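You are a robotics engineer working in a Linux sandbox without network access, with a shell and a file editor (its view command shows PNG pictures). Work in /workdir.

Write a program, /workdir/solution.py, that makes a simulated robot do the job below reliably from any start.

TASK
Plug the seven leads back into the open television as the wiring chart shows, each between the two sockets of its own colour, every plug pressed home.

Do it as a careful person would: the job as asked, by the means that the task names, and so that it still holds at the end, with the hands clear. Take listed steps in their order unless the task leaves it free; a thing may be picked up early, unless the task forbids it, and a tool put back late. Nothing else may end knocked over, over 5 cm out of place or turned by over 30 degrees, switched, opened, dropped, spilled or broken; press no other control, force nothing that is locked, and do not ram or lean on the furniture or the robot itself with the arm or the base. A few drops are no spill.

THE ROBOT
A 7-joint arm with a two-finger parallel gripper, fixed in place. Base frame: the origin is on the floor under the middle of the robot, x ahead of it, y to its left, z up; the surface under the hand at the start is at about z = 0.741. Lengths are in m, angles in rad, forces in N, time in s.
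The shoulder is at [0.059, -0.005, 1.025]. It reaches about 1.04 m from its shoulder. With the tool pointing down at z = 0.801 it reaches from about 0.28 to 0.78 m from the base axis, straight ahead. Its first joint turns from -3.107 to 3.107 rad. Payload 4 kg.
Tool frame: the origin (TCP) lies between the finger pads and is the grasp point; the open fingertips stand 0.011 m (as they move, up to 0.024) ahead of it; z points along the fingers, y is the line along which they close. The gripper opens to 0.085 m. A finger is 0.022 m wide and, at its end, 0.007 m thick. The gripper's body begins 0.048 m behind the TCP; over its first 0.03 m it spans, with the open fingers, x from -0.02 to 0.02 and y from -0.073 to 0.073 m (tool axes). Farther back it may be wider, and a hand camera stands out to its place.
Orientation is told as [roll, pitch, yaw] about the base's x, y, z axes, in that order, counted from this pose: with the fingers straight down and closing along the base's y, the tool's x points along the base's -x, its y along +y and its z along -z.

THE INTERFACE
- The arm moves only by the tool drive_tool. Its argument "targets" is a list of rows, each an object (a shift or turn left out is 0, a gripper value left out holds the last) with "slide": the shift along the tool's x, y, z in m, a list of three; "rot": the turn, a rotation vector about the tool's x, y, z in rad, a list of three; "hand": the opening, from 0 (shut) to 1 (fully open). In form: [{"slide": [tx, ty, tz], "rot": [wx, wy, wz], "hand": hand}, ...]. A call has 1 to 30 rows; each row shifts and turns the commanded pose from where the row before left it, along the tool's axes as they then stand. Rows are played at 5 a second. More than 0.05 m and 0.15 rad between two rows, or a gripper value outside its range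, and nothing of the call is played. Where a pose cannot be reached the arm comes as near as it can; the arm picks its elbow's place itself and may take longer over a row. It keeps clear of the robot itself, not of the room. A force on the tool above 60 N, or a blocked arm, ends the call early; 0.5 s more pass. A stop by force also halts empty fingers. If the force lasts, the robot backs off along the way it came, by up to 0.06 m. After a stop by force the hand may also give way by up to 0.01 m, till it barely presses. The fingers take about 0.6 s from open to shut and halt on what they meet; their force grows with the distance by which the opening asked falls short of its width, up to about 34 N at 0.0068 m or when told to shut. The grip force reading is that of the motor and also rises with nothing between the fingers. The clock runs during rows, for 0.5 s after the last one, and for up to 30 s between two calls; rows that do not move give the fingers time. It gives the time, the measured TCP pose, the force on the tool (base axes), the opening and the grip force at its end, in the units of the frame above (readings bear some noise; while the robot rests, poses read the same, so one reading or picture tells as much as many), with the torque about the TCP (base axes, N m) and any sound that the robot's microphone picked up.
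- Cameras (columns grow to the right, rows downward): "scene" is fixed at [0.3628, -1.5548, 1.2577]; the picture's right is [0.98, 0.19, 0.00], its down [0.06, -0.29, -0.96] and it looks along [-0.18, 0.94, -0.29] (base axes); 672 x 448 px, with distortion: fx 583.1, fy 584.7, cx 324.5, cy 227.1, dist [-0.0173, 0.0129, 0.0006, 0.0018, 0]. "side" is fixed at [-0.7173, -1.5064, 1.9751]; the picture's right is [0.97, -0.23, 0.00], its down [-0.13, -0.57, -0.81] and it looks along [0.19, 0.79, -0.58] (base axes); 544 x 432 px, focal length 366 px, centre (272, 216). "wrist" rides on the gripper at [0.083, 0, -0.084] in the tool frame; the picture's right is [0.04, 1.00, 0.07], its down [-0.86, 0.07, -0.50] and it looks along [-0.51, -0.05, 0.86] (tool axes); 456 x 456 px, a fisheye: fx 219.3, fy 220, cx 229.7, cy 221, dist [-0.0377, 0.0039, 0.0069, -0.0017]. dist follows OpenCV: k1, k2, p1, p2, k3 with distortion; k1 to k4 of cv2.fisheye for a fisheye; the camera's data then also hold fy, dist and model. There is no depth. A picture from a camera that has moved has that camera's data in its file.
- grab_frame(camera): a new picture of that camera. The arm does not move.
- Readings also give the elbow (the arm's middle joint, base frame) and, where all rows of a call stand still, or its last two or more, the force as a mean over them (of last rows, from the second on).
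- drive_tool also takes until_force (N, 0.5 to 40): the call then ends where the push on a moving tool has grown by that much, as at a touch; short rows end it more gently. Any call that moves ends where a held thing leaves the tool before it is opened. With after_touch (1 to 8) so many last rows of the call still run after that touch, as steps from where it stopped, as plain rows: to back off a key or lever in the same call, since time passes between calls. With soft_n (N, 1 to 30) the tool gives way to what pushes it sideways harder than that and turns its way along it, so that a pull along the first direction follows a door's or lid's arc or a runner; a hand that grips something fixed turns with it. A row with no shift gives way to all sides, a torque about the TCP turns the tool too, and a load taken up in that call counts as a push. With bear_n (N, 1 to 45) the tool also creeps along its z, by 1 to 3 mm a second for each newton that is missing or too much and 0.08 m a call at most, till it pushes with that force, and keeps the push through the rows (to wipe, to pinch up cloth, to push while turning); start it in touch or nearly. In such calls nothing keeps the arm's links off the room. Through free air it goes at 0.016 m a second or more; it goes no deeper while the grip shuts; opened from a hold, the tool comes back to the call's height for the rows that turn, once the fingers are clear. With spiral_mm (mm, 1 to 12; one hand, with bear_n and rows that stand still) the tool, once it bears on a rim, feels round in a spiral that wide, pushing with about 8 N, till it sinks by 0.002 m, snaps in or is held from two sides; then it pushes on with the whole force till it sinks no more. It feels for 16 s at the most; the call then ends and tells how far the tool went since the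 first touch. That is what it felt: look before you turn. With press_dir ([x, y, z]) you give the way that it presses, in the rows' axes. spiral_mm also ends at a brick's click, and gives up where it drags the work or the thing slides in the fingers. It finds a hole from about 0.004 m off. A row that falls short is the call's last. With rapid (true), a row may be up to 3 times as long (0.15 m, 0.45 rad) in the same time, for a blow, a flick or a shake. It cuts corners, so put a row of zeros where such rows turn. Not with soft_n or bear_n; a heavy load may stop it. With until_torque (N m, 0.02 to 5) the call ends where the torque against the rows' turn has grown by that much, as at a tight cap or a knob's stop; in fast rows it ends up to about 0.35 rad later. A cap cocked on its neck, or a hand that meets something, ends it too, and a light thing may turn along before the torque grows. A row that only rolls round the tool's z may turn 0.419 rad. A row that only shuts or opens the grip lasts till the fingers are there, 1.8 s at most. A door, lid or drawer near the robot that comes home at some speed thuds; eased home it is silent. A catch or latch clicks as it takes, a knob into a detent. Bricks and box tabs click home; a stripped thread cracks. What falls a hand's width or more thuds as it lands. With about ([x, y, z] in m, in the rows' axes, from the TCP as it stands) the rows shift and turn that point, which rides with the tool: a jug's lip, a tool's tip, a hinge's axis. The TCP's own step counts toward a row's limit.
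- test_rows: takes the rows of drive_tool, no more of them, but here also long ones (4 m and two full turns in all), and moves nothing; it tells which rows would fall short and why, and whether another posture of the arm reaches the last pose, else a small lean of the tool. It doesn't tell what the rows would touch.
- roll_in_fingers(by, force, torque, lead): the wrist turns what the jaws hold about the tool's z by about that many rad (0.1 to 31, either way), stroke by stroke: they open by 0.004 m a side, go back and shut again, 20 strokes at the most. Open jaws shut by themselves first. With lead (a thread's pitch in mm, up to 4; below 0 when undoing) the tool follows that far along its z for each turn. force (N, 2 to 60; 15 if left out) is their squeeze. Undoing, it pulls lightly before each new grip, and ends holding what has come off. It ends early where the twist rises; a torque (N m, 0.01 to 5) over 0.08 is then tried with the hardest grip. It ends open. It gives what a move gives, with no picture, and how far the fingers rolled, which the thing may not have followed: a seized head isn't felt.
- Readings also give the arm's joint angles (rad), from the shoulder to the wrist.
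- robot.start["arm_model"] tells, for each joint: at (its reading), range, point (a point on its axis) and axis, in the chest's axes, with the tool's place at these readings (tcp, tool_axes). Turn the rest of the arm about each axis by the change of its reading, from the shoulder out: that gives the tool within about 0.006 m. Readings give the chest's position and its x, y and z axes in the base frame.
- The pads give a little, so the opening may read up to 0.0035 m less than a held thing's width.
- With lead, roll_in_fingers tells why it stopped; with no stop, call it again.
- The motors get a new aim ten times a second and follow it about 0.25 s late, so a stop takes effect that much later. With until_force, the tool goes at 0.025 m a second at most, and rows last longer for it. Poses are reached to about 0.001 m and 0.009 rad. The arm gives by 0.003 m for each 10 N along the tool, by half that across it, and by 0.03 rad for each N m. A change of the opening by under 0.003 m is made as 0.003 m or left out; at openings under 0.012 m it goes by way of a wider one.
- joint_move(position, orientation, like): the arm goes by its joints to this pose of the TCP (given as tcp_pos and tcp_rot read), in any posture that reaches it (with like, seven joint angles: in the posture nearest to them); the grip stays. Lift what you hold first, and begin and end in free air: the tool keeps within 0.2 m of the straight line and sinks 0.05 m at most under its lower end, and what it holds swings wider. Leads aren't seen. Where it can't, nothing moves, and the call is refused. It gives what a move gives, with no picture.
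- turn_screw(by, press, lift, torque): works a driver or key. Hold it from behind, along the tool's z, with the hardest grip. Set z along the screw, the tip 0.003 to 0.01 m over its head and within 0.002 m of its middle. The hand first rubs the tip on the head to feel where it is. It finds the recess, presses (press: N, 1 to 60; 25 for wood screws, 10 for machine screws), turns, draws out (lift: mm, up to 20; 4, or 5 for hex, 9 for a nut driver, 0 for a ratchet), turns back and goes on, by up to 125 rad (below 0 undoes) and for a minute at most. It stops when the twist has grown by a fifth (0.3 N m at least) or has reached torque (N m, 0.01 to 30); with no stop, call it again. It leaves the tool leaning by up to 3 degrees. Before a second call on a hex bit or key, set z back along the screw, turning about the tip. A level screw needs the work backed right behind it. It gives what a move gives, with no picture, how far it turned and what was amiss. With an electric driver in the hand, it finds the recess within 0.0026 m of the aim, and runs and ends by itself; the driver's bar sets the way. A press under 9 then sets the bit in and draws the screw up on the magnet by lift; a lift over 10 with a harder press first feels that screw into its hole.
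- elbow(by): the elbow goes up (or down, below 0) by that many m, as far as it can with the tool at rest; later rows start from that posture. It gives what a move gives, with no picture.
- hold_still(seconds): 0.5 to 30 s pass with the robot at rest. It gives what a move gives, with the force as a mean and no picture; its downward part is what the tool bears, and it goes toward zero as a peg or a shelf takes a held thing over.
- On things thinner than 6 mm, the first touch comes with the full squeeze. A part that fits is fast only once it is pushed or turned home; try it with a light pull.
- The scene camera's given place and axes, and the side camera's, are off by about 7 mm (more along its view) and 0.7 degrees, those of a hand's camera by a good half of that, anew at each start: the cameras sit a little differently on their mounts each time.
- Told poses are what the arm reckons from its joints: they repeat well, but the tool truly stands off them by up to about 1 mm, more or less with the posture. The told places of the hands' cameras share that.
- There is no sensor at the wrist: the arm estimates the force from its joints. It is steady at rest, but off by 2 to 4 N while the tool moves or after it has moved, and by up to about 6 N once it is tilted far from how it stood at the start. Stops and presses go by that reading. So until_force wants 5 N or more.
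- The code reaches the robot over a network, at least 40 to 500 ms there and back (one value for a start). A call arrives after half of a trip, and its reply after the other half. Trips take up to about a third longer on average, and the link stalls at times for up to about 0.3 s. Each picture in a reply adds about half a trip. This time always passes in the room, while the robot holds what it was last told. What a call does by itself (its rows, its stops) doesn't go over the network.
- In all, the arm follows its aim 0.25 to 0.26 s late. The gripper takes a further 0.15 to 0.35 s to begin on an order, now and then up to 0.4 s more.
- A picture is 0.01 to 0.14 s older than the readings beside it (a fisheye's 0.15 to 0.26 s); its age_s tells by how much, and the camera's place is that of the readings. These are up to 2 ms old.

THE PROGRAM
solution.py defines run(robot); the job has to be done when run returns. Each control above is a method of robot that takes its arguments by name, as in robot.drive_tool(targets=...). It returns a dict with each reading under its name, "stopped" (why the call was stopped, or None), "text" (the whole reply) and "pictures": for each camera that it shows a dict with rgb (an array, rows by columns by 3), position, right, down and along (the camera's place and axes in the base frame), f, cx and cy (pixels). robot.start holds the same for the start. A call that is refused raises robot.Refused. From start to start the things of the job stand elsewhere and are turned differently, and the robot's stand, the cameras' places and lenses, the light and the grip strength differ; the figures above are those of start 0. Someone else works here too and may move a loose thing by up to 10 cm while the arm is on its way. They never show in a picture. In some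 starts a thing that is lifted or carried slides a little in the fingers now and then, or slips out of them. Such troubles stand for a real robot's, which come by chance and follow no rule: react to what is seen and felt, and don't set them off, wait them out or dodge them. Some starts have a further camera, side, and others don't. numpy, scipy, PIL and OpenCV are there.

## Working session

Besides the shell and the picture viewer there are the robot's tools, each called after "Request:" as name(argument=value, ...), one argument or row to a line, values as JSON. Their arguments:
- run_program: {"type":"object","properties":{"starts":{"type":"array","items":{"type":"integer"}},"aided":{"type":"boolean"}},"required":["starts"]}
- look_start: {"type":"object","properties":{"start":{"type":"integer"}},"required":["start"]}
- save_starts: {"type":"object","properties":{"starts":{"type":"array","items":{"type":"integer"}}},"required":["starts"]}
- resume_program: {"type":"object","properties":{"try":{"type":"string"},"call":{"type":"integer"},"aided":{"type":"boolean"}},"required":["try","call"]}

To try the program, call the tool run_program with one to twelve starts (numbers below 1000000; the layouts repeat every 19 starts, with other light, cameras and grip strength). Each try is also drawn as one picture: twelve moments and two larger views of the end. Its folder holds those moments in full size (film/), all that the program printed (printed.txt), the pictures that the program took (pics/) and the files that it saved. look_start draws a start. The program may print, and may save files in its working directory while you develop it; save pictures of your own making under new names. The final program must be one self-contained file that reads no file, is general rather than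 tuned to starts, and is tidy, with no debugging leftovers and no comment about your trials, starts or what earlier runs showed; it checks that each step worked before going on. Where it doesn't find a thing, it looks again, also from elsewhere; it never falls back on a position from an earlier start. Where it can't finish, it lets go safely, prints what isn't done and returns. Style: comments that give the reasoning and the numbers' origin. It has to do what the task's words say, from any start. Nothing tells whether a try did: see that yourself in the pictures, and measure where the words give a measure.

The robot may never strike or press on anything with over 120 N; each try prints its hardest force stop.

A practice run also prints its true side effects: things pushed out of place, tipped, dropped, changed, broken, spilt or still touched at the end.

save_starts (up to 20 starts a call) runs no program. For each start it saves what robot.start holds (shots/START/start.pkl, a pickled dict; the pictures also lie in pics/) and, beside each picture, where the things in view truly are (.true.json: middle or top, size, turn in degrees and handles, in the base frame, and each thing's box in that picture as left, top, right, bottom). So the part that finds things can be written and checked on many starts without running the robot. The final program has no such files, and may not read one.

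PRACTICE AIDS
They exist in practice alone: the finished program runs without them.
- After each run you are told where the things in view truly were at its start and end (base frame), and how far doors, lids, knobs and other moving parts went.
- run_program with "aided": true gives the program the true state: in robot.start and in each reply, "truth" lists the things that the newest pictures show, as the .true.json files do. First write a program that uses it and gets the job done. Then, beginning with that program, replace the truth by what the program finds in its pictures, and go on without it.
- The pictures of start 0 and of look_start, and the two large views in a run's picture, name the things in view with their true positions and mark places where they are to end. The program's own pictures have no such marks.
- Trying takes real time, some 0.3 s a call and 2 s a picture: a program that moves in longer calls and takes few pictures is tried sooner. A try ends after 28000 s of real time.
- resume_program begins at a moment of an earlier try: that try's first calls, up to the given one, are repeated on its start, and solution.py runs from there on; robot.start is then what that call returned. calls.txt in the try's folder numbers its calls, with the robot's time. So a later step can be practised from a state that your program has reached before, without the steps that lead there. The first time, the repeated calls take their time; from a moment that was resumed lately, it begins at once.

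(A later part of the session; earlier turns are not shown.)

```bash
cd /workdir; ls; cat t52.py; cat t54.py; ls runs | tail -15; ls runs/036_start158 runs/036_start158/pics | head -80
```

```text
__pycache__
ba.py
base.py
build.py
core.py
d.py
dev.py
e1.py
e2.py
e3.py
e4.py
e5.py
e6.py
e7.py
ed.py
ld.sh
lg.sh
lint.py
ls.sh
mkx.py
mkx2.py
mont.py
pics
pl.py
pp.py
pr.py
rf.py
rs.sh
runs
shots
solution.py
src
src_v1
src_v10
src_v11
src_v2
src_v3
src_v4
src_v5
src_v6
src_v7
src_v8
src_v9
start0
t1.py
t10.py
t11.py
t12.py
t13.py
t14.py
t15.py
t16.py
t17.py
t18.py
t19.py
t2.py
t20.py
t21.py
t22.py
t23.py
t24.py
t25.py
t26.py
t27.py
t28.py
t29.py
t3.py
t30.py
t31.py
t32.py
t33.py
t34.py
t35.py
t36.py
t37.py
t38.py
t39.py
t4.py
t40.py
t41.py
t42.py
t43.py
t44.py
t45.py
t46.py
t47.py
t48.py
t49.py
t5.py
t50.py
t51.py
t52.py
t53.py
t54.py
t55.py
t56.py
t57.py
t58.py
t59.py
t6.py
t60.py
t61.py
t62.py
t63.py
t64.py
t65.py
t66.py
t67.py
t68.py
t69.py
t7.py
t70.py
t71.py
t72.py
t73.py
t74.py
t75.py
t76.py
t8.py
t9.py
v
"""Final state of white and yellow plugs: crops with the outline of a fully seated plug."""
from d import *
import json,core
core.DBG=lambda *a:None
def jv(run,idx):
    F=sorted(glob.glob(f'runs/{run}/pics/*_wrist.png'),key=lambda f:int(os.path.basename(f).split('_')[0])); out=[]
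    def cam(f):
        j=json.load(open(f[:-3]+'json')); return j,Pose(j['position'],np.array([j[k] for k in ('right','down','along')]).T)
    j,C=cam(F[0]); M=C.inverse()*Pose(C.p-TOOL_AT_ZERO@(0.083,0,-0.084),TOOL_AT_ZERO)
    for i in idx:
        j,C=cam(F[i]); out.append(View(dict(j,rgb=cv2.imread(F[i])[...,::-1]),C*M,0.034 if i else 0.085,np.zeros(6)))
    return out
if __name__=='__main__':
    rows=[];tops=[]
    for d in sorted(glob.glob(f'runs/{sys.argv[1]}_*')):
        run=os.path.basename(d); V=jv(run,range(8)); tv,m=calibrate(V[2:],find_tv(V[:2],NOMINAL_HEIGHT)); w=socket_colours(V[2:],tv)
        E=jv(run,range(-7,0))
        for v in E: v.camera=v.told.nudged(m)
        ov=min(E,key=lambda v:v.tool.gap(V[2].tool)[1]+v.tool.gap(V[2].tool)[0]); sh=tv_shift(V[2],tv,ov,tv); tv=tv*sh
        print(run,'tv moved',(sh.p*1e3).round(1),np.degrees(rotvec(sh.R)[2]).round(2),'open slots',[k for v in E for k,_ in sight_slots(v,tv,2*MM,0.75)])
        g=plane_grid(0.17,0.25,0.00125)[::-1,::-1]; tops.append(lab(ov.sample(tv.out(g+0.01*UP))[0],run))
        row=[]
        for n in ('white','yellow'):
            for k in w[n][0]:
                P=seat(tv,k,0); c=[v for v in E if v.sample(P.p[None,None])[1].all()]
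                c.sort(key=lambda v:-np.hypot(*(v.camera.p-P.p)[:2])/np.linalg.norm(v.camera.p-P.p)**2)
                for v in c[:2]:
                    z=unit(P.p-v.camera.p); x=unit(np.cross(z,UP)); y=np.cross(z,x); s=0.0004
                    G=plane_grid(0.026,0.026,s); im=u8(v.sample(P.p+G[...,:1]*y+G[...,1:2]*x)[0])
                    q=P.out(CORNERS*BODY_HALF)-v.camera.p; q=q/(q@z)[:,None]*np.linalg.norm(P.p-v.camera.p); q=np.stack([q@x,q@y],1)/s+65
                    for p in q: cv2.circle(im,(p*16).astype(int),16,(255,0,255),-1,cv2.LINE_AA,4)
                    row.append(im)
        rows.append(lab(np.hstack(row),run[9:]))
    cv2.imwrite('v/m.png',np.vstack(rows)[...,::-1])
    while len(tops)%3: tops.append(tops[0]*0)
    cv2.imwrite('v/n.png',np.vstack([np.hstack(tops[i:i+3]) for i in range(0,len(tops),3)])[...,::-1])
from t52 import *
run=sys.argv[1]; idx=eval(sys.argv[2])
F=sorted(glob.glob(f'runs/{run}/pics/*_wrist.png'),key=lambda f:int(os.path.basename(f).split('_')[0]))
V=jv(run,idx); calls=[l.split() for l in open(f'runs/{run}/calls.txt')]; G=[None]+[c for c in calls if c[-1]=='grab_frame']
for i,v in zip(idx,V): print(i,os.path.basename(F[i]),G[i][:2],v.tool.p.round(3),v.tool.R[:,2].round(2))
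mont([lab(v.rgb,str(i)) for i,v in zip(idx,V)],int(sys.argv[3]),'v/m.png',float(sys.argv[4]))
035_start143
035_start144
035_start146
036_start147
036_start148
036_start149
036_start150
036_start151
036_start152
036_start153
036_start154
036_start155
036_start156
036_start157
036_start158
runs/036_start158:
calls.txt
film
film.png
pics
printed.txt
solution.py

runs/036_start158/pics:
000_scene.json
000_scene.png
000_side.json
000_side.png
000_wrist.json
000_wrist.png
006_wrist.json
006_wrist.png
009_wrist.json
009_wrist.png
013_wrist.json
013_wrist.png
017_wrist.json
017_wrist.png
021_wrist.json
021_wrist.png
028_wrist.json
028_wrist.png
035_wrist.json
035_wrist.png
038_wrist.json
038_wrist.png
045_wrist.json
045_wrist.png
054_wrist.json
054_wrist.png
063_wrist.json
063_wrist.png
072_wrist.json
072_wrist.png
076_wrist.json
076_wrist.png
079_wrist.json
079_wrist.png
083_wrist.json
083_wrist.png
086_wrist.json
086_wrist.png
090_wrist.json
090_wrist.png
093_wrist.json
093_wrist.png
099_wrist.json
099_wrist.png
1001_wrist.json
1001_wrist.png
1004_wrist.json
1004_wrist.png
1007_wrist.json
1007_wrist.png
1010_wrist.json
1010_wrist.png
1015_wrist.json
1015_wrist.png
1020_wrist.json
1020_wrist.png
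1026_wrist.json
1026_wrist.png
1029_wrist.json
1029_wrist.png
102_wrist.json
102_wrist.png
1032_wrist.json
1032_wrist.png
1035_wrist.json
1035_wrist.png
1038_wrist.json
1038_wrist.png
1041_wrist.json
1041_wrist.png
1044_wrist.json
```

```bash
cd /workdir; cat src/p3_plugs.py; cat d.py
```

```text
# ---------------------------------------------------------------------------
# Finding plugs
# ---------------------------------------------------------------------------

def colour_of(a_tint):
    return np.exp(a_tint @ np.array([[0.707, -0.707, 0], [0.408, 0.408, -0.816], [1, 1, 1]])) - 12


def shades(a_tint, gains, sheens=(0,)):
    """The tints that a paint takes in more or less light and with more or less sheen."""
    rgb = colour_of(a_tint)
    return tint([np.clip(gain * (rgb + sheen * rgb.min()), 0, 255)
                 for gain in gains for sheen in sheens])


def tint_distance(tints, samples):
    """Distance to the nearest sample; brightness counts a quarter."""
    scale = np.float32([1, 1, 0.25])
    a, b = tints * scale, samples * scale
    squares = (a * a).sum(-1)[..., None] - 2 * a @ b.T + (b * b).sum(-1)
    return np.sqrt(np.maximum(squares.min(-1), 1e-6))


class Paint:
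    """Tells how much pixels look like one lead, by tables over all colours."""

    LEVELS = 64

    def __init__(self, name, tints, bench):
        every = tint((np.indices([self.LEVELS] * 3).reshape(3, -1).T + 0.5) * 256 / self.LEVELS)
        lit, any_light = np.geomspace(0.6, 1.4, 5), np.geomspace(0.2, 1.4, 10)

        def distance(colour, gains):
            sheens = (0,) if colour == 'white' else (-0.6, -0.4, -0.2, 0, 0.3)
            return tint_distance(every, shades(tints[colour], gains, sheens))

        def likeness(own, rival):
            return np.exp(-0.5 * (own / 0.16) ** 2) / (1 + ((own + 0.01) / (rival + 0.01)) ** 3)

        greys = np.geomspace(0.03, 0.2 if name == 'white' else 1.3, 12)
        room = tint_distance(every, np.vstack([shades(bench, np.geomspace(0.3, 2, 10)),
                                               shades(tints['white'], greys)]))
        others = np.min([distance(colour, lit) for colour in tints if colour != name], 0)
        self.any_face = likeness(distance(name, any_light), np.minimum(room, others + 0.08))
        self.lit_face = likeness(distance(name, lit), np.minimum(room, others))
        metal = shades(tints['white'] + (0.03, 0.06, 0), np.geomspace(0.55, 1.5, 6))
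        self.metal = np.exp(-0.5 * (tint_distance(every, metal) / 0.1) ** 2)
        self.rgb, self.length = colour_of(tints[name]), CORD_LENGTHS[name]
        self.tip_half = MM * np.array([4, 6 if name in ('red', 'blue', 'brown') else 4, 2.5])

    def index(self, rgb):
        r, g, b = np.moveaxis((rgb * (self.LEVELS / 256)).astype(int), -1, 0)
        return (r * self.LEVELS + g) * self.LEVELS + b


def unlike(rgb, background):
    """0 where a colour is that of its background, toward 1 where it stands out."""
    squares = (((tint(rgb) - tint(background)) * np.float32([1, 1, 0.35])) ** 2).sum(-1)
    return squares ** 2 / (squares ** 2 + 0.075 ** 4)


def plug_candidates(views, paint, tv, around, reach, taken):
    """Places near 'around' where several views agree on a plug-sized patch of the paint."""
    step, spots = 3 * MM, []
    grid = plane_grid(reach[0], reach[1], step) + tv.into(around) * (1, 1, 0)
    ground = cv2.dilate(ground_height(grid, tv), np.ones((3, 3)))
    for lift in (8 * MM, 18 * MM, 28 * MM):
        points = tv.out(grid + (ground + lift)[..., None] * UP)
        total, weights = np.zeros(ground.shape), 1e-6
        for view in views:
            pixels = view.project(points)
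            like = paint.lit_face[paint.index(look_up(view.rgb, pixels))]
            like *= look_up(view.striking, pixels)
            distance = np.linalg.norm(points - view.camera.p, axis=-1)
            weight = look_up(view.free, pixels) * (0.4 / np.maximum(distance, 0.25)) ** 4
            total, weights = total + weight * np.sqrt(like), weights + weight
        like = (total / (weights + 0.2)) ** 2
        # A plug fills 12 mm square; a cord is too thin for that and a board too wide.
        patch = cv2.blur(like, (5, 5))
        patch -= 0.7 * cv2.dilate(patch, cv2.circle(np.zeros((19, 19), np.uint8), (9, 9), 9, 1))
        for place in taken:
            patch[np.linalg.norm(points - place, axis=-1) < 0.02] = 0
        peaks = (patch == cv2.dilate(patch, np.ones((7, 7)))) & (patch > 0.1)
        spots += zip(patch[peaks], points[peaks])
    kept = []
    for _, place in sorted(spots, key=lambda spot: -spot[0]):
        if all(np.linalg.norm((place - other)[:2]) > 0.022 for other in kept):
            kept.append(place)
    return kept


class CloseUp:
    """The surroundings of a point, cut from a view as a pinhole picture of 0.5 mm a pixel."""

    HALF, PIXEL = 100, 0.5 * MM

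    def __init__(self, view, point, paint):
        self.eye, along = view.camera.p, unit(point - view.camera.p)
        right = unit(np.cross(view.camera.R[:, 1], along))
        self.axes = np.array([right, np.cross(along, right), along]).T
        distance = np.linalg.norm(point - self.eye)
        self.focal = distance / self.PIXEL
        self.grain = distance / view.focal[0]
        grid = plane_grid(*[self.HALF * self.PIXEL] * 2, self.PIXEL).transpose(1, 0, 2)
        pixels = view.project(Pose(point, self.axes).out(grid))
        rgb = look_up(view.rgb, pixels)
        index = paint.index(rgb)
        free = look_up(view.free, pixels)
        painted = paint.any_face[index]
        if free.max() > 0.5:
            painted *= unlike(rgb, np.median(rgb[free > 0.5], 0))
        self.sharp = np.float32(np.dstack([rgb, painted]))
        self.soft = cv2.GaussianBlur(self.sharp, (0, 0), 2)
        self.sharp = cv2.GaussianBlur(self.sharp, (0, 0), 0.8)
        black = np.clip(1.6 - rgb.max(-1) / 80, 0, 1)
        self.marks = cv2.GaussianBlur(
            np.float32(np.dstack([painted, paint.metal[index], black, free])), (0, 0), 1.2)

    def project(self, p, R, points):
        """Pixels of plug points, for many poses (p, R) at once."""
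        q = np.float32(points) @ np.float32(R.transpose(0, 2, 1) @ self.axes)
        q += np.float32((p - self.eye) @ self.axes)[:, None]
        return q[..., :2] * (self.focal / q[..., 2:]).astype(np.float32) + self.HALF


CORNERS = np.array(list(itertools.product((-1, 1), repeat=3)))
EDGES = np.array([(i, j) for i in range(8) for j in range(i)
                  if (CORNERS[i] != CORNERS[j]).sum() == 1])
# The two faces that meet in each edge, as the axis of each face and its side of the box.
FACE_AXES = np.array([np.flatnonzero(CORNERS[i] == CORNERS[j]) for i, j in EDGES])
FACE_SIDES = np.take_along_axis(CORNERS[EDGES[:, 0]], FACE_AXES, 1)
TIP_MIDDLE = np.array([BODY_HALF[0] + TIP_LENGTH / 2, 0, 0])
PLUG_HULL = np.vstack([CORNERS * BODY_HALF, TIP_MIDDLE + CORNERS[4:] * (4, 5, 2.5) * MM])


def box_edges(close, p, R, middle, half, image, reach, count):
    """Looks to both sides of a box's edges, at 'count' places on each.

    Returns the picture inside and outside, and how much each edge counts as a part of the
    outline and as a fold between two faces in sight (its length in mm, or nothing).
    """
    corners = close.project(p, R, middle + CORNERS * half)
    a, b = corners[:, EDGES[:, 0]], corners[:, EDGES[:, 1]]
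    length = np.linalg.norm(b - a, axis=-1) + 1e-6
    normal = (b - a)[..., ::-1] * np.float32([1, -1]) / length[..., None]
    normal *= np.sign((normal * (a - corners.mean(1)[:, None])).sum(-1))[..., None]
    shares = np.float32((np.arange(count) + 0.7) / (count + 0.4))[:, None]
    on = a[:, :, None] + (b - a)[:, :, None] * shares
    across = np.float32(reach / close.PIXEL) * normal[:, :, None]
    inside, outside = (look_up(image, side.reshape(len(p), -1, 2)).reshape(*on.shape[:3], -1)
                       for side in (on - across, on + across))
    eye = np.einsum('hi,hij->hj', close.eye - p, R) - middle
    facing = (eye[:, FACE_AXES] * FACE_SIDES - half[FACE_AXES])
    widths = facing / np.linalg.norm(eye, axis=1)[:, None, None] * 2 * half[FACE_AXES[:, ::-1]]
    length *= look_up(close.marks, (a + b) / 2)[..., 3] * (close.PIXEL / MM)
    outline = length * ((widths > 0).sum(-1) == 1)
    fold = length * np.clip(widths.min(-1) / reach - 1, 0, 1)
    return inside, outside, outline, fold


def behind_body(close, p, R, points):
    """Which of these plug points the plug's own body hides."""
    rays = np.einsum('hi,hij->hj', close.eye - p, R)[:, None] - points + 1e-9
    first, second = (-BODY_HALF - points) / rays, (BODY_HALF - points) / rays
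    enter, leave = np.minimum(first, second).max(-1), np.maximum(first, second).min(-1)
    return (enter < leave) & (leave > 0)


def contrast(difference):
    """0 to 1, half way at a step of 35 grey levels."""
    size = np.sqrt(np.einsum('...c,...c', difference[..., :3], difference[..., :3]))
    return size / (size + 35)


def plug_score(closeups, paint, p, R, rough):
    """How well plugs at many poses (p, R) explain the close-ups: about 1 at best.

    It rewards paint inside the outline and not outside, contrast along the outline and the
    folds, metal at the tip, black at the boot and paint again on the cord.
    """
    tip_points = TIP_MIDDLE + CORNERS * paint.tip_half * 0.55
    tip_edges = TIP_MIDDLE + CORNERS[EDGES].mean(1) * paint.tip_half + (0.1 * MM, 0, 0)
    tail = MM * np.array([(-x, 0, 0) for x in (12, 17, 21, 25)])
    points = np.vstack([CORNERS * BODY_HALF * 0.55, tip_points, tail])
    total, weights = 0, 0.05
    for close in closeups:
        image, reach = (close.soft, 2.2 * MM) if rough else (close.sharp, 1.2 * close.grain)
        inside, outside, outline, fold = box_edges(
            close, p, R, 0, BODY_HALF, image, reach, 3 if rough else 5)
        step = inside - outside
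        score = (outline * (contrast(step) * (0.4 + 0.6 * inside[..., 3]) + 0.4 * step[..., 3]
                            - 0.25).mean(-1)).sum(-1)
        painted = np.minimum(inside[..., 3], outside[..., 3]).mean(-1)
        score += (fold * (contrast(step.mean(2)) * (0.4 + 0.6 * painted) - 0.15)).sum(-1)
        inside, outside, outline, _ = box_edges(
            close, p, R, TIP_MIDDLE, paint.tip_half, image, reach, 2)
        outline *= ~behind_body(close, p, R, tip_edges)
        score += (outline * (contrast(inside - outside).mean(-1) - 0.35)).sum(-1)
        marks = look_up(close.marks, close.project(p, R, points))
        shown = marks[..., 3].copy()
        shown[:, 8:] *= ~behind_body(close, p, R, points[8:])
        for part, mark, worth in ((slice(0, 8), 0, 30), (slice(8, 16), 1, 20),
                                  (slice(16, 17), 2, 6), (slice(17, 20), 0, 12)):
            score += worth * (shown[:, part] * (marks[:, part, mark] - 0.4)).mean(1)
        total += score
        weights += close.marks[70:130, 70:130, 3].mean()
    return total / weights / 110


def climb(score, starts, spreads, rounds):
    """Improves poses by random steps that shrink as they close in.

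    'spreads' holds the first steps' sizes along and about a plug's own axes.
    Returns (score, pose) for each start, the best first.
    """
    random, tries, kept = np.random.default_rng(0), 72, 12
    n = len(starts)
    p, R = np.array([s.p for s in starts]), np.array([s.R for s in starts])
    cover = np.tile(np.eye(6), (n, 1, 1))
    rank = np.log(kept + 0.5) - np.log(np.arange(1, kept + 1))
    rank /= rank.sum()

    def moved(steps):
        x = steps * spreads
        spin = turn(x[..., 3:].reshape(-1, 3)).reshape(n, -1, 3, 3)
        return ((p[:, None] + x[..., :3] @ R.transpose(0, 2, 1)).reshape(-1, 3),
                (R[:, None] @ spin).reshape(-1, 3, 3))

    for _ in range(rounds):
        steps = random.normal(size=(n, tries, 6)) @ np.linalg.cholesky(cover).transpose(0, 2, 1)
        order = np.argsort(-score(*moved(steps)).reshape(n, tries))[:, :kept]
        best = np.take_along_axis(steps, order[..., None], 1)
        cover = 0.4 * cover + 0.6 * np.einsum('k,nki,nkj->nij', rank, best, best)
        p, R = moved((rank @ best)[:, None])
    return sorted(zip(score(p, R), map(Pose, p, R)), key=lambda found: -found[0])


def plug_turn(R1, R2):
    """The angle between two plugs; half a turn about its axis leaves a plug the same."""
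    cosines = (R1 * R2).sum(0)
    return np.arccos(np.clip((cosines[0] + abs(cosines[1] + cosines[2]) - 1) / 2, -1, 1))


def close_ups(views, place, paint):
    """The five nearest views that show a place."""
    closeups = [CloseUp(view, place, paint) for view in views]
    closeups = [c for c in closeups if c.marks[82:118, 82:118, 3].mean() > 0.5]
    return sorted(closeups, key=lambda c: c.grain)[:5]


def oddness(tv, place, anchors=(), length=CORD_LENGTH):
    """A function that tells how unlikely it is that a plug near a place has the poses (p, R).

    It cannot sink into what it lies on, it seldom hangs over it or points up, and its cord,
    which leaves each plug straight for 15 mm, has to reach the socket that anchors it.
    """
    cell, centre = 2 * MM, tv.into(place)
    ground = np.float32(ground_height(centre + plane_grid(0.06, 0.06, cell), tv))
    ground = cv2.erode(ground, np.ones((3, 3)))

    def odd(p, R):
        points = tv.into(PLUG_HULL @ R.transpose(0, 2, 1) + p[:, None])
        under = look_up(ground, np.clip((points - centre)[..., 1::-1] / cell + 30, 0, 60))
        air = (points[..., 2] - under).min(1) / MM
        cost = 0.02 * np.maximum(-air - 1.5, 0) + 0.004 * np.clip(air - 1.5, 0, 10)
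        for anchor in anchors:
            span = np.linalg.norm(p - 0.029 * R[..., 0] - (anchor + 0.039 * UP), axis=-1)
            cost += 20 * np.maximum(span + 0.03 - length, 0)
        return cost + 0.3 * np.maximum(R[:, 2, 0] - 0.1, 0)

    return odd


def outline_fit(closeups, paint, odd, place, guess=None):
    """(score, pose) of the plug at about this place, however it lies, or near a guess."""
    def score(p, R, rough=False):
        return plug_score(closeups, paint, p, R, rough) - odd(p, R)

    if guess is None:
        angles = list(itertools.product(range(0, 360, 20), (0, 25, 50, 70), (0, 45, 90, 135)))
        R = Rotation.from_euler('ZYX', angles, degrees=True).as_matrix()
        shifts = MM * np.array([(0, 0, 0), (0, 0, -5), (4, 0, -2), (-4, 0, -2), (0, 4, -2),
                                (0, -4, -2)])
        scores = np.array([score(np.tile(place + s, (len(R), 1)), R, True) for s in shifts])
        starts = []
        for k in np.argsort(-scores.max(0))[:60]:
            if all(plug_turn(R[k], start.R) > 0.6 for start in starts):
                starts.append(Pose(place + shifts[scores[:, k].argmax()], R[k]))
    else:
        starts = [guess] * 2
    rough = climb(lambda p, R: score(p, R, True), starts[:6], [2.5 * MM] * 3 + [0.18] * 3, 8)
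    return climb(score, [pose for _, pose in rough[:3]], [0.8 * MM] * 3 + [0.08] * 3, 14)[0]


# The corners of a box's faces, in order round each, by axis and side.
QUADS = np.array([[np.flatnonzero(CORNERS[:, axis] == side) for side in (-1, 1)]
                  for axis in range(3)])[..., [0, 1, 3, 2]]


class Sketch:
    """Compares a close-up, pixel by pixel, with a drawn plug near the given poses.

    Each face is drawn in one shade, which is fitted, since the light is not known. The ground
< truncated lines 304-429 >
...se.p[None], R[None]) < 0.2]
    loosely = [0.01] * 3 + [1.0] * 3
    _, pose = sketch_fit(closeups, paint, guesses, np.eye(3), loosely)
    misfit, pose = sketch_fit(closeups, paint, [pose], np.eye(3), loosely)
    # A pale cord can pass for the metal tip. The plug is turned end for end if that explains the
    # pictures better by more than a fit's scatter.
    reverse = sketch_fit(closeups, paint, [pose.nudged([0, 0, 0, 0, 0, np.pi])], np.eye(3), loosely)
    if reverse[0] < misfit - 0.03:
        misfit, pose = reverse
    DBG('   fit', len(closeups), score, misfit, pose.p * 1e3)
    return score - misfit, pose


def refit(view, closeup, paint, guesses, axes, spreads):
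    """As sketch_fit, from one view. That tells next to nothing of depth, so of all shifts
    that look alike only the likeliest is allowed: the one square to the ray, in units of spread.
    """
    ray = unit((guesses[0].p - view.camera.p) @ axes / spreads[:3])
    shifts = axes * spreads[:3] @ (np.eye(3) - np.outer(ray, ray)) / spreads[:3]
    return sketch_fit([closeup], paint, guesses, axes, spreads, shifts)


def track_plug(view, paint, tv, guess):
    """(misfit, pose) of a plug that may have slid or rolled a little on the ground."""
    closeup = CloseUp(view, guess.p, paint)
    _, rough = outline_fit([closeup], paint, oddness(tv, guess.p), guess.p, guess)
    # Seen along its axis, a plug that slides looks like one that is pressed down. As the hand is
    # then over the cord and may well bear on it, the height is left more free.
    from_behind = unit(guess.p - view.camera.p) @ guess.R[:, 0] > 0.7
    spreads = np.array([5 * MM, 5 * MM, (2.5 if from_behind else 1) * MM, 0.08, 0.08, 0.2])
    ray = unit((rough.p - view.camera.p) / spreads[:3])
    slid = rough.p + ray * spreads[:3] * (ray @ ((guess.p - rough.p) / spreads[:3]))
    return refit(view, closeup, paint, [guess, Pose(slid, guess.R), Pose(slid, rough.R)],
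                 np.eye(3), spreads)


def closing_axis(held):
    """Which of a held plug's axes the pads close along."""
    return np.argmax(np.abs(held.R[1]))


def squared_up(held, closing, swivel=0):
    """A plug's pose in the tool frame once the pads have centred it and turned it flat.

    Pinched by its rear half, it may still point toward one pad by the angle 'swivel'.
    """
    across = held.R[:, closing] * np.copysign(1, held.R[1, closing])
    R = shortest_turn(across, (0, 1, 0)) @ held.R
    return Pose((held.p[0], swivel * BODY_HALF[0] / 2, held.p[2]),
                turn(swivel * np.cross(R[:, 0], (0, 1, 0))) @ R)


def fit_held(view, paint, held, swivel, doubt):
    """The pose, in the tool frame, of the plug between the pads; 'doubt' widens the search.

    Friction can keep a part of the 'swivel' that it had as the pads closed. Shadows can feign a
    few degrees of that, so it is only looked for in a plug that was taken 6 degrees or more askew.
    """
    closing, askew = closing_axis(held), abs(swivel) > 0.1
    guess = view.tool * squared_up(held, closing)
    closeup = CloseUp(view, guess.p, paint)
    closeup.marks[..., 3] = 1
    spreads = np.array([3 * MM * doubt, 1.5 * MM * doubt, 1.5 * MM * doubt, 0.005, 0.005, 0.005])
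    spreads[[closing, 3 + closing, 6 - closing]] = MM, 0.03 * doubt, 0.1 if askew else 0.005
    seen = view.tool.inverse() * refit(view, closeup, paint, [guess], guess.R, spreads)[1]
    kept = askew and seen.R[1, 0] * np.sign(swivel) > 0.05
    return squared_up(seen, closing, kept * seen.R[1, 0])


# ---------------------------------------------------------------------------
# Following cords
# ---------------------------------------------------------------------------

# A cord is kept as points this far apart.
LINK = 0.01
Cord = collections.namedtuple('Cord', 'points evidence')


def cord_evidence(views, paint, a, b):
    """How much the links from a to b look like a lead's cord, from 0 to 1.

    A cord has the paint along its middle and something else to both sides, in every view.
    """
    total, weights = 0.2, 0.6       # where no view tells, a little evidence is granted
    for view in views:
        first, last = view.project(a), view.project(b)
        ray = b - view.camera.p
        reach = 4.5 * MM * view.focal[0] / np.linalg.norm(ray, axis=1, keepdims=True)
        across = unit(last - first)[:, ::-1] * (1, -1) * reach
        on = np.stack([first + share * (last - first) for share in (0.4, 0.9)])
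        middle, left, right = (look_up(view.rgb, on + side * across) for side in (0, 1, -1))
        # Blur mixes a thin cord with its ground, so its colour is also tried unmixed.
        unmixed = np.clip(2 * middle - (left + right) / 2, 0, 255)
        painted = paint.any_face[paint.index(np.stack([middle, unmixed, left, right]))]
        like = painted[:2].max(0) * (1 - 0.5 * painted[2:].mean(0)) * np.minimum(
            contrast(2 * (middle - left)), contrast(2 * (middle - right)))
        # A link that points at the camera shows nothing of itself.
        weight = look_up(view.free, on)[1] * (1 - (unit(ray) * unit(b - a)).sum(1) ** 2)
        total, weights = total + weight * np.sqrt(like).mean(0), weights + weight
    return (total / weights) ** 2


def trace_cord(views, paint, air_under, plug, other=None):
    """A lead's cord from one plug on, to the other if that is known.

    Many courses are grown side by side, link by link, and the likeliest kept. So the trace gets
    across stretches where the cord is hidden or lies on its own colour.
    """
    random, kept, tries = np.random.default_rng(0), 400, 16
    boot = (-BODY_HALF[0] - BOOT_LENGTH, 0, 0)
    middle = plug.out((-0.1, 0, 0))
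    views = sorted(views, key=lambda view: np.linalg.norm(view.camera.p - middle))[:7]
    courses = plug.out([[np.add(boot, (LINK, 0, 0)), boot]])
    scores, evidence = np.zeros(1), np.ones((1, 1))
    for left in LINK * np.arange(round(paint.length / LINK))[::-1]:
        parent = np.arange(kept * tries) % len(courses)
        end = courses[parent, -1]
        ahead = unit(end - courses[parent, -2])
        bend = random.normal(size=end.shape) * random.choice((0.1, 0.2, 0.4, 0.8), (len(end), 1))
        way = unit(ahead + bend)
        point = end + LINK * way
        seen, air = cord_evidence(views, paint, end, point), air_under(point) - CORD_RADIUS
        seen *= np.linalg.norm(courses[parent] - point[:, None], axis=-1).min(1) > 0.7 * LINK
        # It bends unwillingly, is drawn down by its weight and cannot sink into the ground.
        score = (scores[parent] + seen - 0.2 * ((way - ahead) ** 2).sum(1)
                 - np.interp(air, (-0.05, -MM, 0, 0.01, 0.08, 0.3), (5, 0, 0, 0.03, 0.1, 1.2)))
        if other:
            aim = other.out(np.subtract(boot, (min(left, LINK), 0, 0)))
            score -= 100 * np.maximum(np.linalg.norm(point - aim, axis=1) - max(left, LINK), 0)
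        order = np.argsort(-score)
        _, first = np.unique(np.round(point[order] / (2.5 * MM)) @ (1, 1e3, 1e6), return_index=True)
        best = order[np.sort(first)[:kept]]
        scores, evidence = score[best], np.column_stack([evidence[parent[best]], seen[best]])
        courses = np.concatenate([courses[parent[best]], point[best, None]], 1)
    return Cord(courses[0, 1:], evidence[0])


def pointing(place, way):
    """The pose of an unrolled plug that points some way."""
    return Pose(place, attitude(azimuth(way), -np.arcsin(unit(way)[2])))


def plug_ending(cord):
    """Where the plug at a cord's end has to be."""
    way = unit(cord.points[-1] - cord.points[-4])
    return pointing(cord.points[-1] + (BODY_HALF[0] + BOOT_LENGTH) * way, way)


def finely(cord):
    """A cord's points at every millimetre."""
    return np.vstack([np.linspace(a, b, 10, endpoint=False) for a, b in zip(cord, cord[1:])])


def overlap(upper, lower, within):
    """The points of one course that lie within some distance of another, seen from above."""
    upper, lower = finely(upper), finely(lower)
    return upper[np.linalg.norm((upper[:, None] - lower)[..., :2], axis=-1).min(1) < within]


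def showing(views, paint, points):
    """How much of a paint the views show at some points, the near and steep views counting most."""
    total, weights = 0, 1e-6
    for view in views:
        rgb, seen = view.sample(points[None])
        ray = view.camera.p - points.mean(0)
        weight = seen * (ray[2] / (ray @ ray)) ** 4
        total += (weight * paint.any_face[paint.index(rgb)]).sum()
        weights += weight.sum()
    return total / weights

from core import *
import pickle,sys,time,os
from mont import mont
np.set_printoptions(precision=4,suppress=True,linewidth=200)
_View=View
class _Arm: pass
class _NoKin:
    def correction(s,q,z): return Pose((0,0,0),np.eye(3))
def View(picture,tool,opening,mount,joints=None,K=_NoKin(),zeros=np.zeros(7)):
    a=_Arm(); a.told_pose,a.opening,a.mount,a.joints,a.kinematics,a.zeros=tool,opening,mount,joints,K,zeros
    v=_View(picture,a); v.told=v.told_camera; v.joints=joints; return v
def loadv(run,m=np.zeros(6)):
    L=pickle.load(open(run+'/log.pkl','rb')); vs=[]
    for d in L:
        if 'wrist' not in d['pictures']: vs.append(None); continue
        v=View(d['pictures']['wrist'],Pose(d['state']['tcp_pos'],tool_axes(d['state']['tcp_rot'])),d['state']['grip_width'],m); v.truth=d.get('truth'); vs.append(v)
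    return vs
def u8(a): return np.clip(a,0,255).astype(np.uint8).copy()
def overlay(v,pose,paint,half=55,sc=1.5,place=None):
    c=CloseUp(v,pose.p if place is None else place,paint); im=cv2.resize(u8(c.sharp[100-half:100+half,100-half:100+half,:3]),None,fx=sc,fy=sc,interpolation=cv2.INTER_CUBIC)
    for mid,h in ((0,BODY_HALF),(TIP_MIDDLE,paint.tip_half)):
        q=(c.project(pose.p[None],pose.R[None],mid+CORNERS*h)[0]-(100-half)+0.5)*sc-0.5
        eye=pose.into(c.eye)-mid; vis=((eye[FACE_AXES]*FACE_SIDES-h[FACE_AXES])>0).any(1)
        for (i,j),w in zip(EDGES,vis):
            if w: cv2.line(im,(q[i]*16).astype(int),(q[j]*16).astype(int),(255,0,255),1,cv2.LINE_AA,4)
    return im
def ypr(P):
    a=Rotation.from_matrix(P.R).as_euler('ZYX',degrees=True); a[2]=(a[2]+45)%180-45; return np.round(a,1)
def scene(s):
    p,R,m,cp,cR,col=pickle.load(open('v/scenes.pkl','rb'))[s]; vs=loadv(f'runs/007_start{s}',m); tv=Pose(p,R)
    for v in vs: v.blank_chart(Pose(cp,cR))
    b=bench_tint(vs,tv); P={n:Paint(n,{k:c[1] for k,c in col.items()},b) for n in COLOURS}
    return tv,m,Pose(cp,cR),col,P,vs
import glob
def unp(x):
    if isinstance(x,(tuple,list)) and len(x)==3 and isinstance(x[0],str) and x[0]=='Pose': return Pose(x[1],x[2])
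    if isinstance(x,(list,tuple)): return [unp(y) for y in x]
    if isinstance(x,dict): return {k:unp(v) for k,v in x.items()}
    return x
class Run:
    def __init__(s,name):
        s.name=name; s.dir='runs/'+name; s.L=pickle.load(open(s.dir+'/log.pkl','rb')); s.ev=[unp(e) for e in s.L['events']]
        s.files=sorted(glob.glob(s.dir+'/pics/*_wrist.png'),key=lambda f:int(os.path.basename(f).split('_')[0]))[1:]
        e=s.ev[0]; s.tv,s.chart,s.mount,s.wiring,s.bench=e['tv'],e['chart'],e['mount'],e['wiring'],e['bench']; s.P={}; s.zeros=e.get('zeros',np.zeros(7)); s.K=Kinematics(s.L['start'])
    def paint(s,n):
        if n not in s.P: s.P[n]=Paint(n,{k:c[1] for k,c in s.wiring.items()},s.bench)
        return s.P[n]
    def rgb(s,i): return cv2.imread(s.files[i])[...,::-1]
    def view(s,i):
        d=s.L['pics'][i]; v=View(dict(d['pictures']['wrist'],rgb=s.rgb(i)),Pose(d['state']['tcp_pos'],tool_axes(d['state']['tcp_rot'])),d['state']['grip_width'],s.mount,np.array(d['state']['joint angles']),s.K,s.zeros)
        v.truth=d['truth']; return v
    def truth(s,i,name,pose):
        T=[t for t in s.L['pics'][i]['truth'] or [] if t['name']==name+' plug']
        return min(T,key=lambda t:np.linalg.norm(t['centre']-pose.p)) if T else None
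    def events(s,tag): return [e for e in s.ev if e['tag']==tag]
def lab(im,t):
    im=u8(im); cv2.putText(im,t,(2,12),cv2.FONT_HERSHEY_SIMPLEX,0.45,(255,255,255),1,cv2.LINE_AA); return im
class FakeRobot:
    Refused=Exception
    def __init__(s,start): s.start=start
def job_at(r,pic):
    """Job state as of a picture number, from the events."""
    job=Job(FakeRobot(r.L['start'])); job.arm.mount=r.mount; job.arm.zeros=r.zeros; sc=job.scout; sc.room=Room(r.tv,r.chart)
    job.arm.state=dict(r.L['start'],**r.L['pics'][pic]['state'])
    sc.leads=[Lead(n,list(p),None) for n,(p,_) in r.wiring.items()]; L={l.name:l for l in sc.leads}
    for e in r.ev:
        if e['pic']>pic: break
        if e['tag']=='press': sock=int(np.linalg.norm(sc.room.tv.out(SOCKETS)-e['home'].p,axis=1).argmin())
        if e['tag']=='pushed' and e['snapped']:
            l=[l for l in sc.leads if sock in l.sockets][0]; l.seated=list(set(l.seated+[sock])); l.loose=[]
        if e['tag']=='inspect': L[e['name']].seated=list(e['seated']); L[e['name']].loose=list(e['found'])
        if e['tag']=='state':
            sc.room=Room(e['tv'],r.chart)
            for n,(se,lo,mi) in e['leads'].items(): L[n].seated,L[n].loose,L[n].misses=list(se),list(lo),mi
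    return job,L
def why(job,lead):
    room=job.room; P=Planner(job.arm,room,job.scout.leads,lead); firm,rough=[],[]
    for plug in lead.loose:
        room.furnish(P.leads,lead,[plug]); firm+=grasps(plug,room,job.arm.kinematics.spans); rough+=hauls(plug,room)
        print(' plug',plug.p,(room.tv.into(plug.p)*1e3).round(),DBGypr(room.tv.inverse()*plug))
    room.furnish(P.leads,lead,lead.loose)
    f=lambda G:[(round(float(g.cost),1),round(g.width*1e3),round(np.degrees(np.arctan2(g.held.R[0,0],g.held.R[2,0])))) for g in G]
    print(' firm',f(firm),'rough',f(rough))
    c=collections.defaultdict(list)
    for p in P.to_sockets(firm):
        path=path_of(p); key=(f([p.grasp])[0][2],tuple((-path[-2].R[:,2]@room.tv.R)[:2].round(1).tolist()),int(p.socket))
        if room.hand_clearance(path[-2],p.grasp.width+0.01)[1]<0.003: w='end'
        elif not room.passable(path): w='chart'
        elif not job.arm.postures_for(path[:2],room): w='reachG'
        elif not job.arm.postures_for(path[-2:-1],room): w='reachS'
        else:
            m=max([-1]+[m for m,_ in job.arm.postures_for(path,room)]); w=f'{p.cost:.0f}+{2*room.brushing(path):.1f}/{m:.2f}'
        if w not in c[key]: c[key].append(w)
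    for k,v in c.items(): print('   ',*k,*v)
def draw_cord(im,v,pts,sc=1,col=(255,0,255)):
    for q in v.project(np.array(pts)): cv2.circle(im,tuple(((q+0.5)*sc-0.5).round().astype(int)),1,col,-1)
def surveyed(r):
    job,L=job_at(r,1); sc=job.scout; n=r.ev[0]['pic']
    m=min(e['pic']-e.get('n',0) for e in r.events('inspect'))
    vs=[r.view(i) for i in range(1,min(n+5,m))]
    for v in vs: v.blank_chart(r.chart)
    for l in sc.leads: l.paint=r.paint(l.name)
    sc.leads.sort(key=lambda lead: SOCKET_TURNS[lead.sockets].sum())
    sc.bench_views=lambda k:[]; sc.search(vs); sc.overview=vs[0]
    return job,L,vs
```

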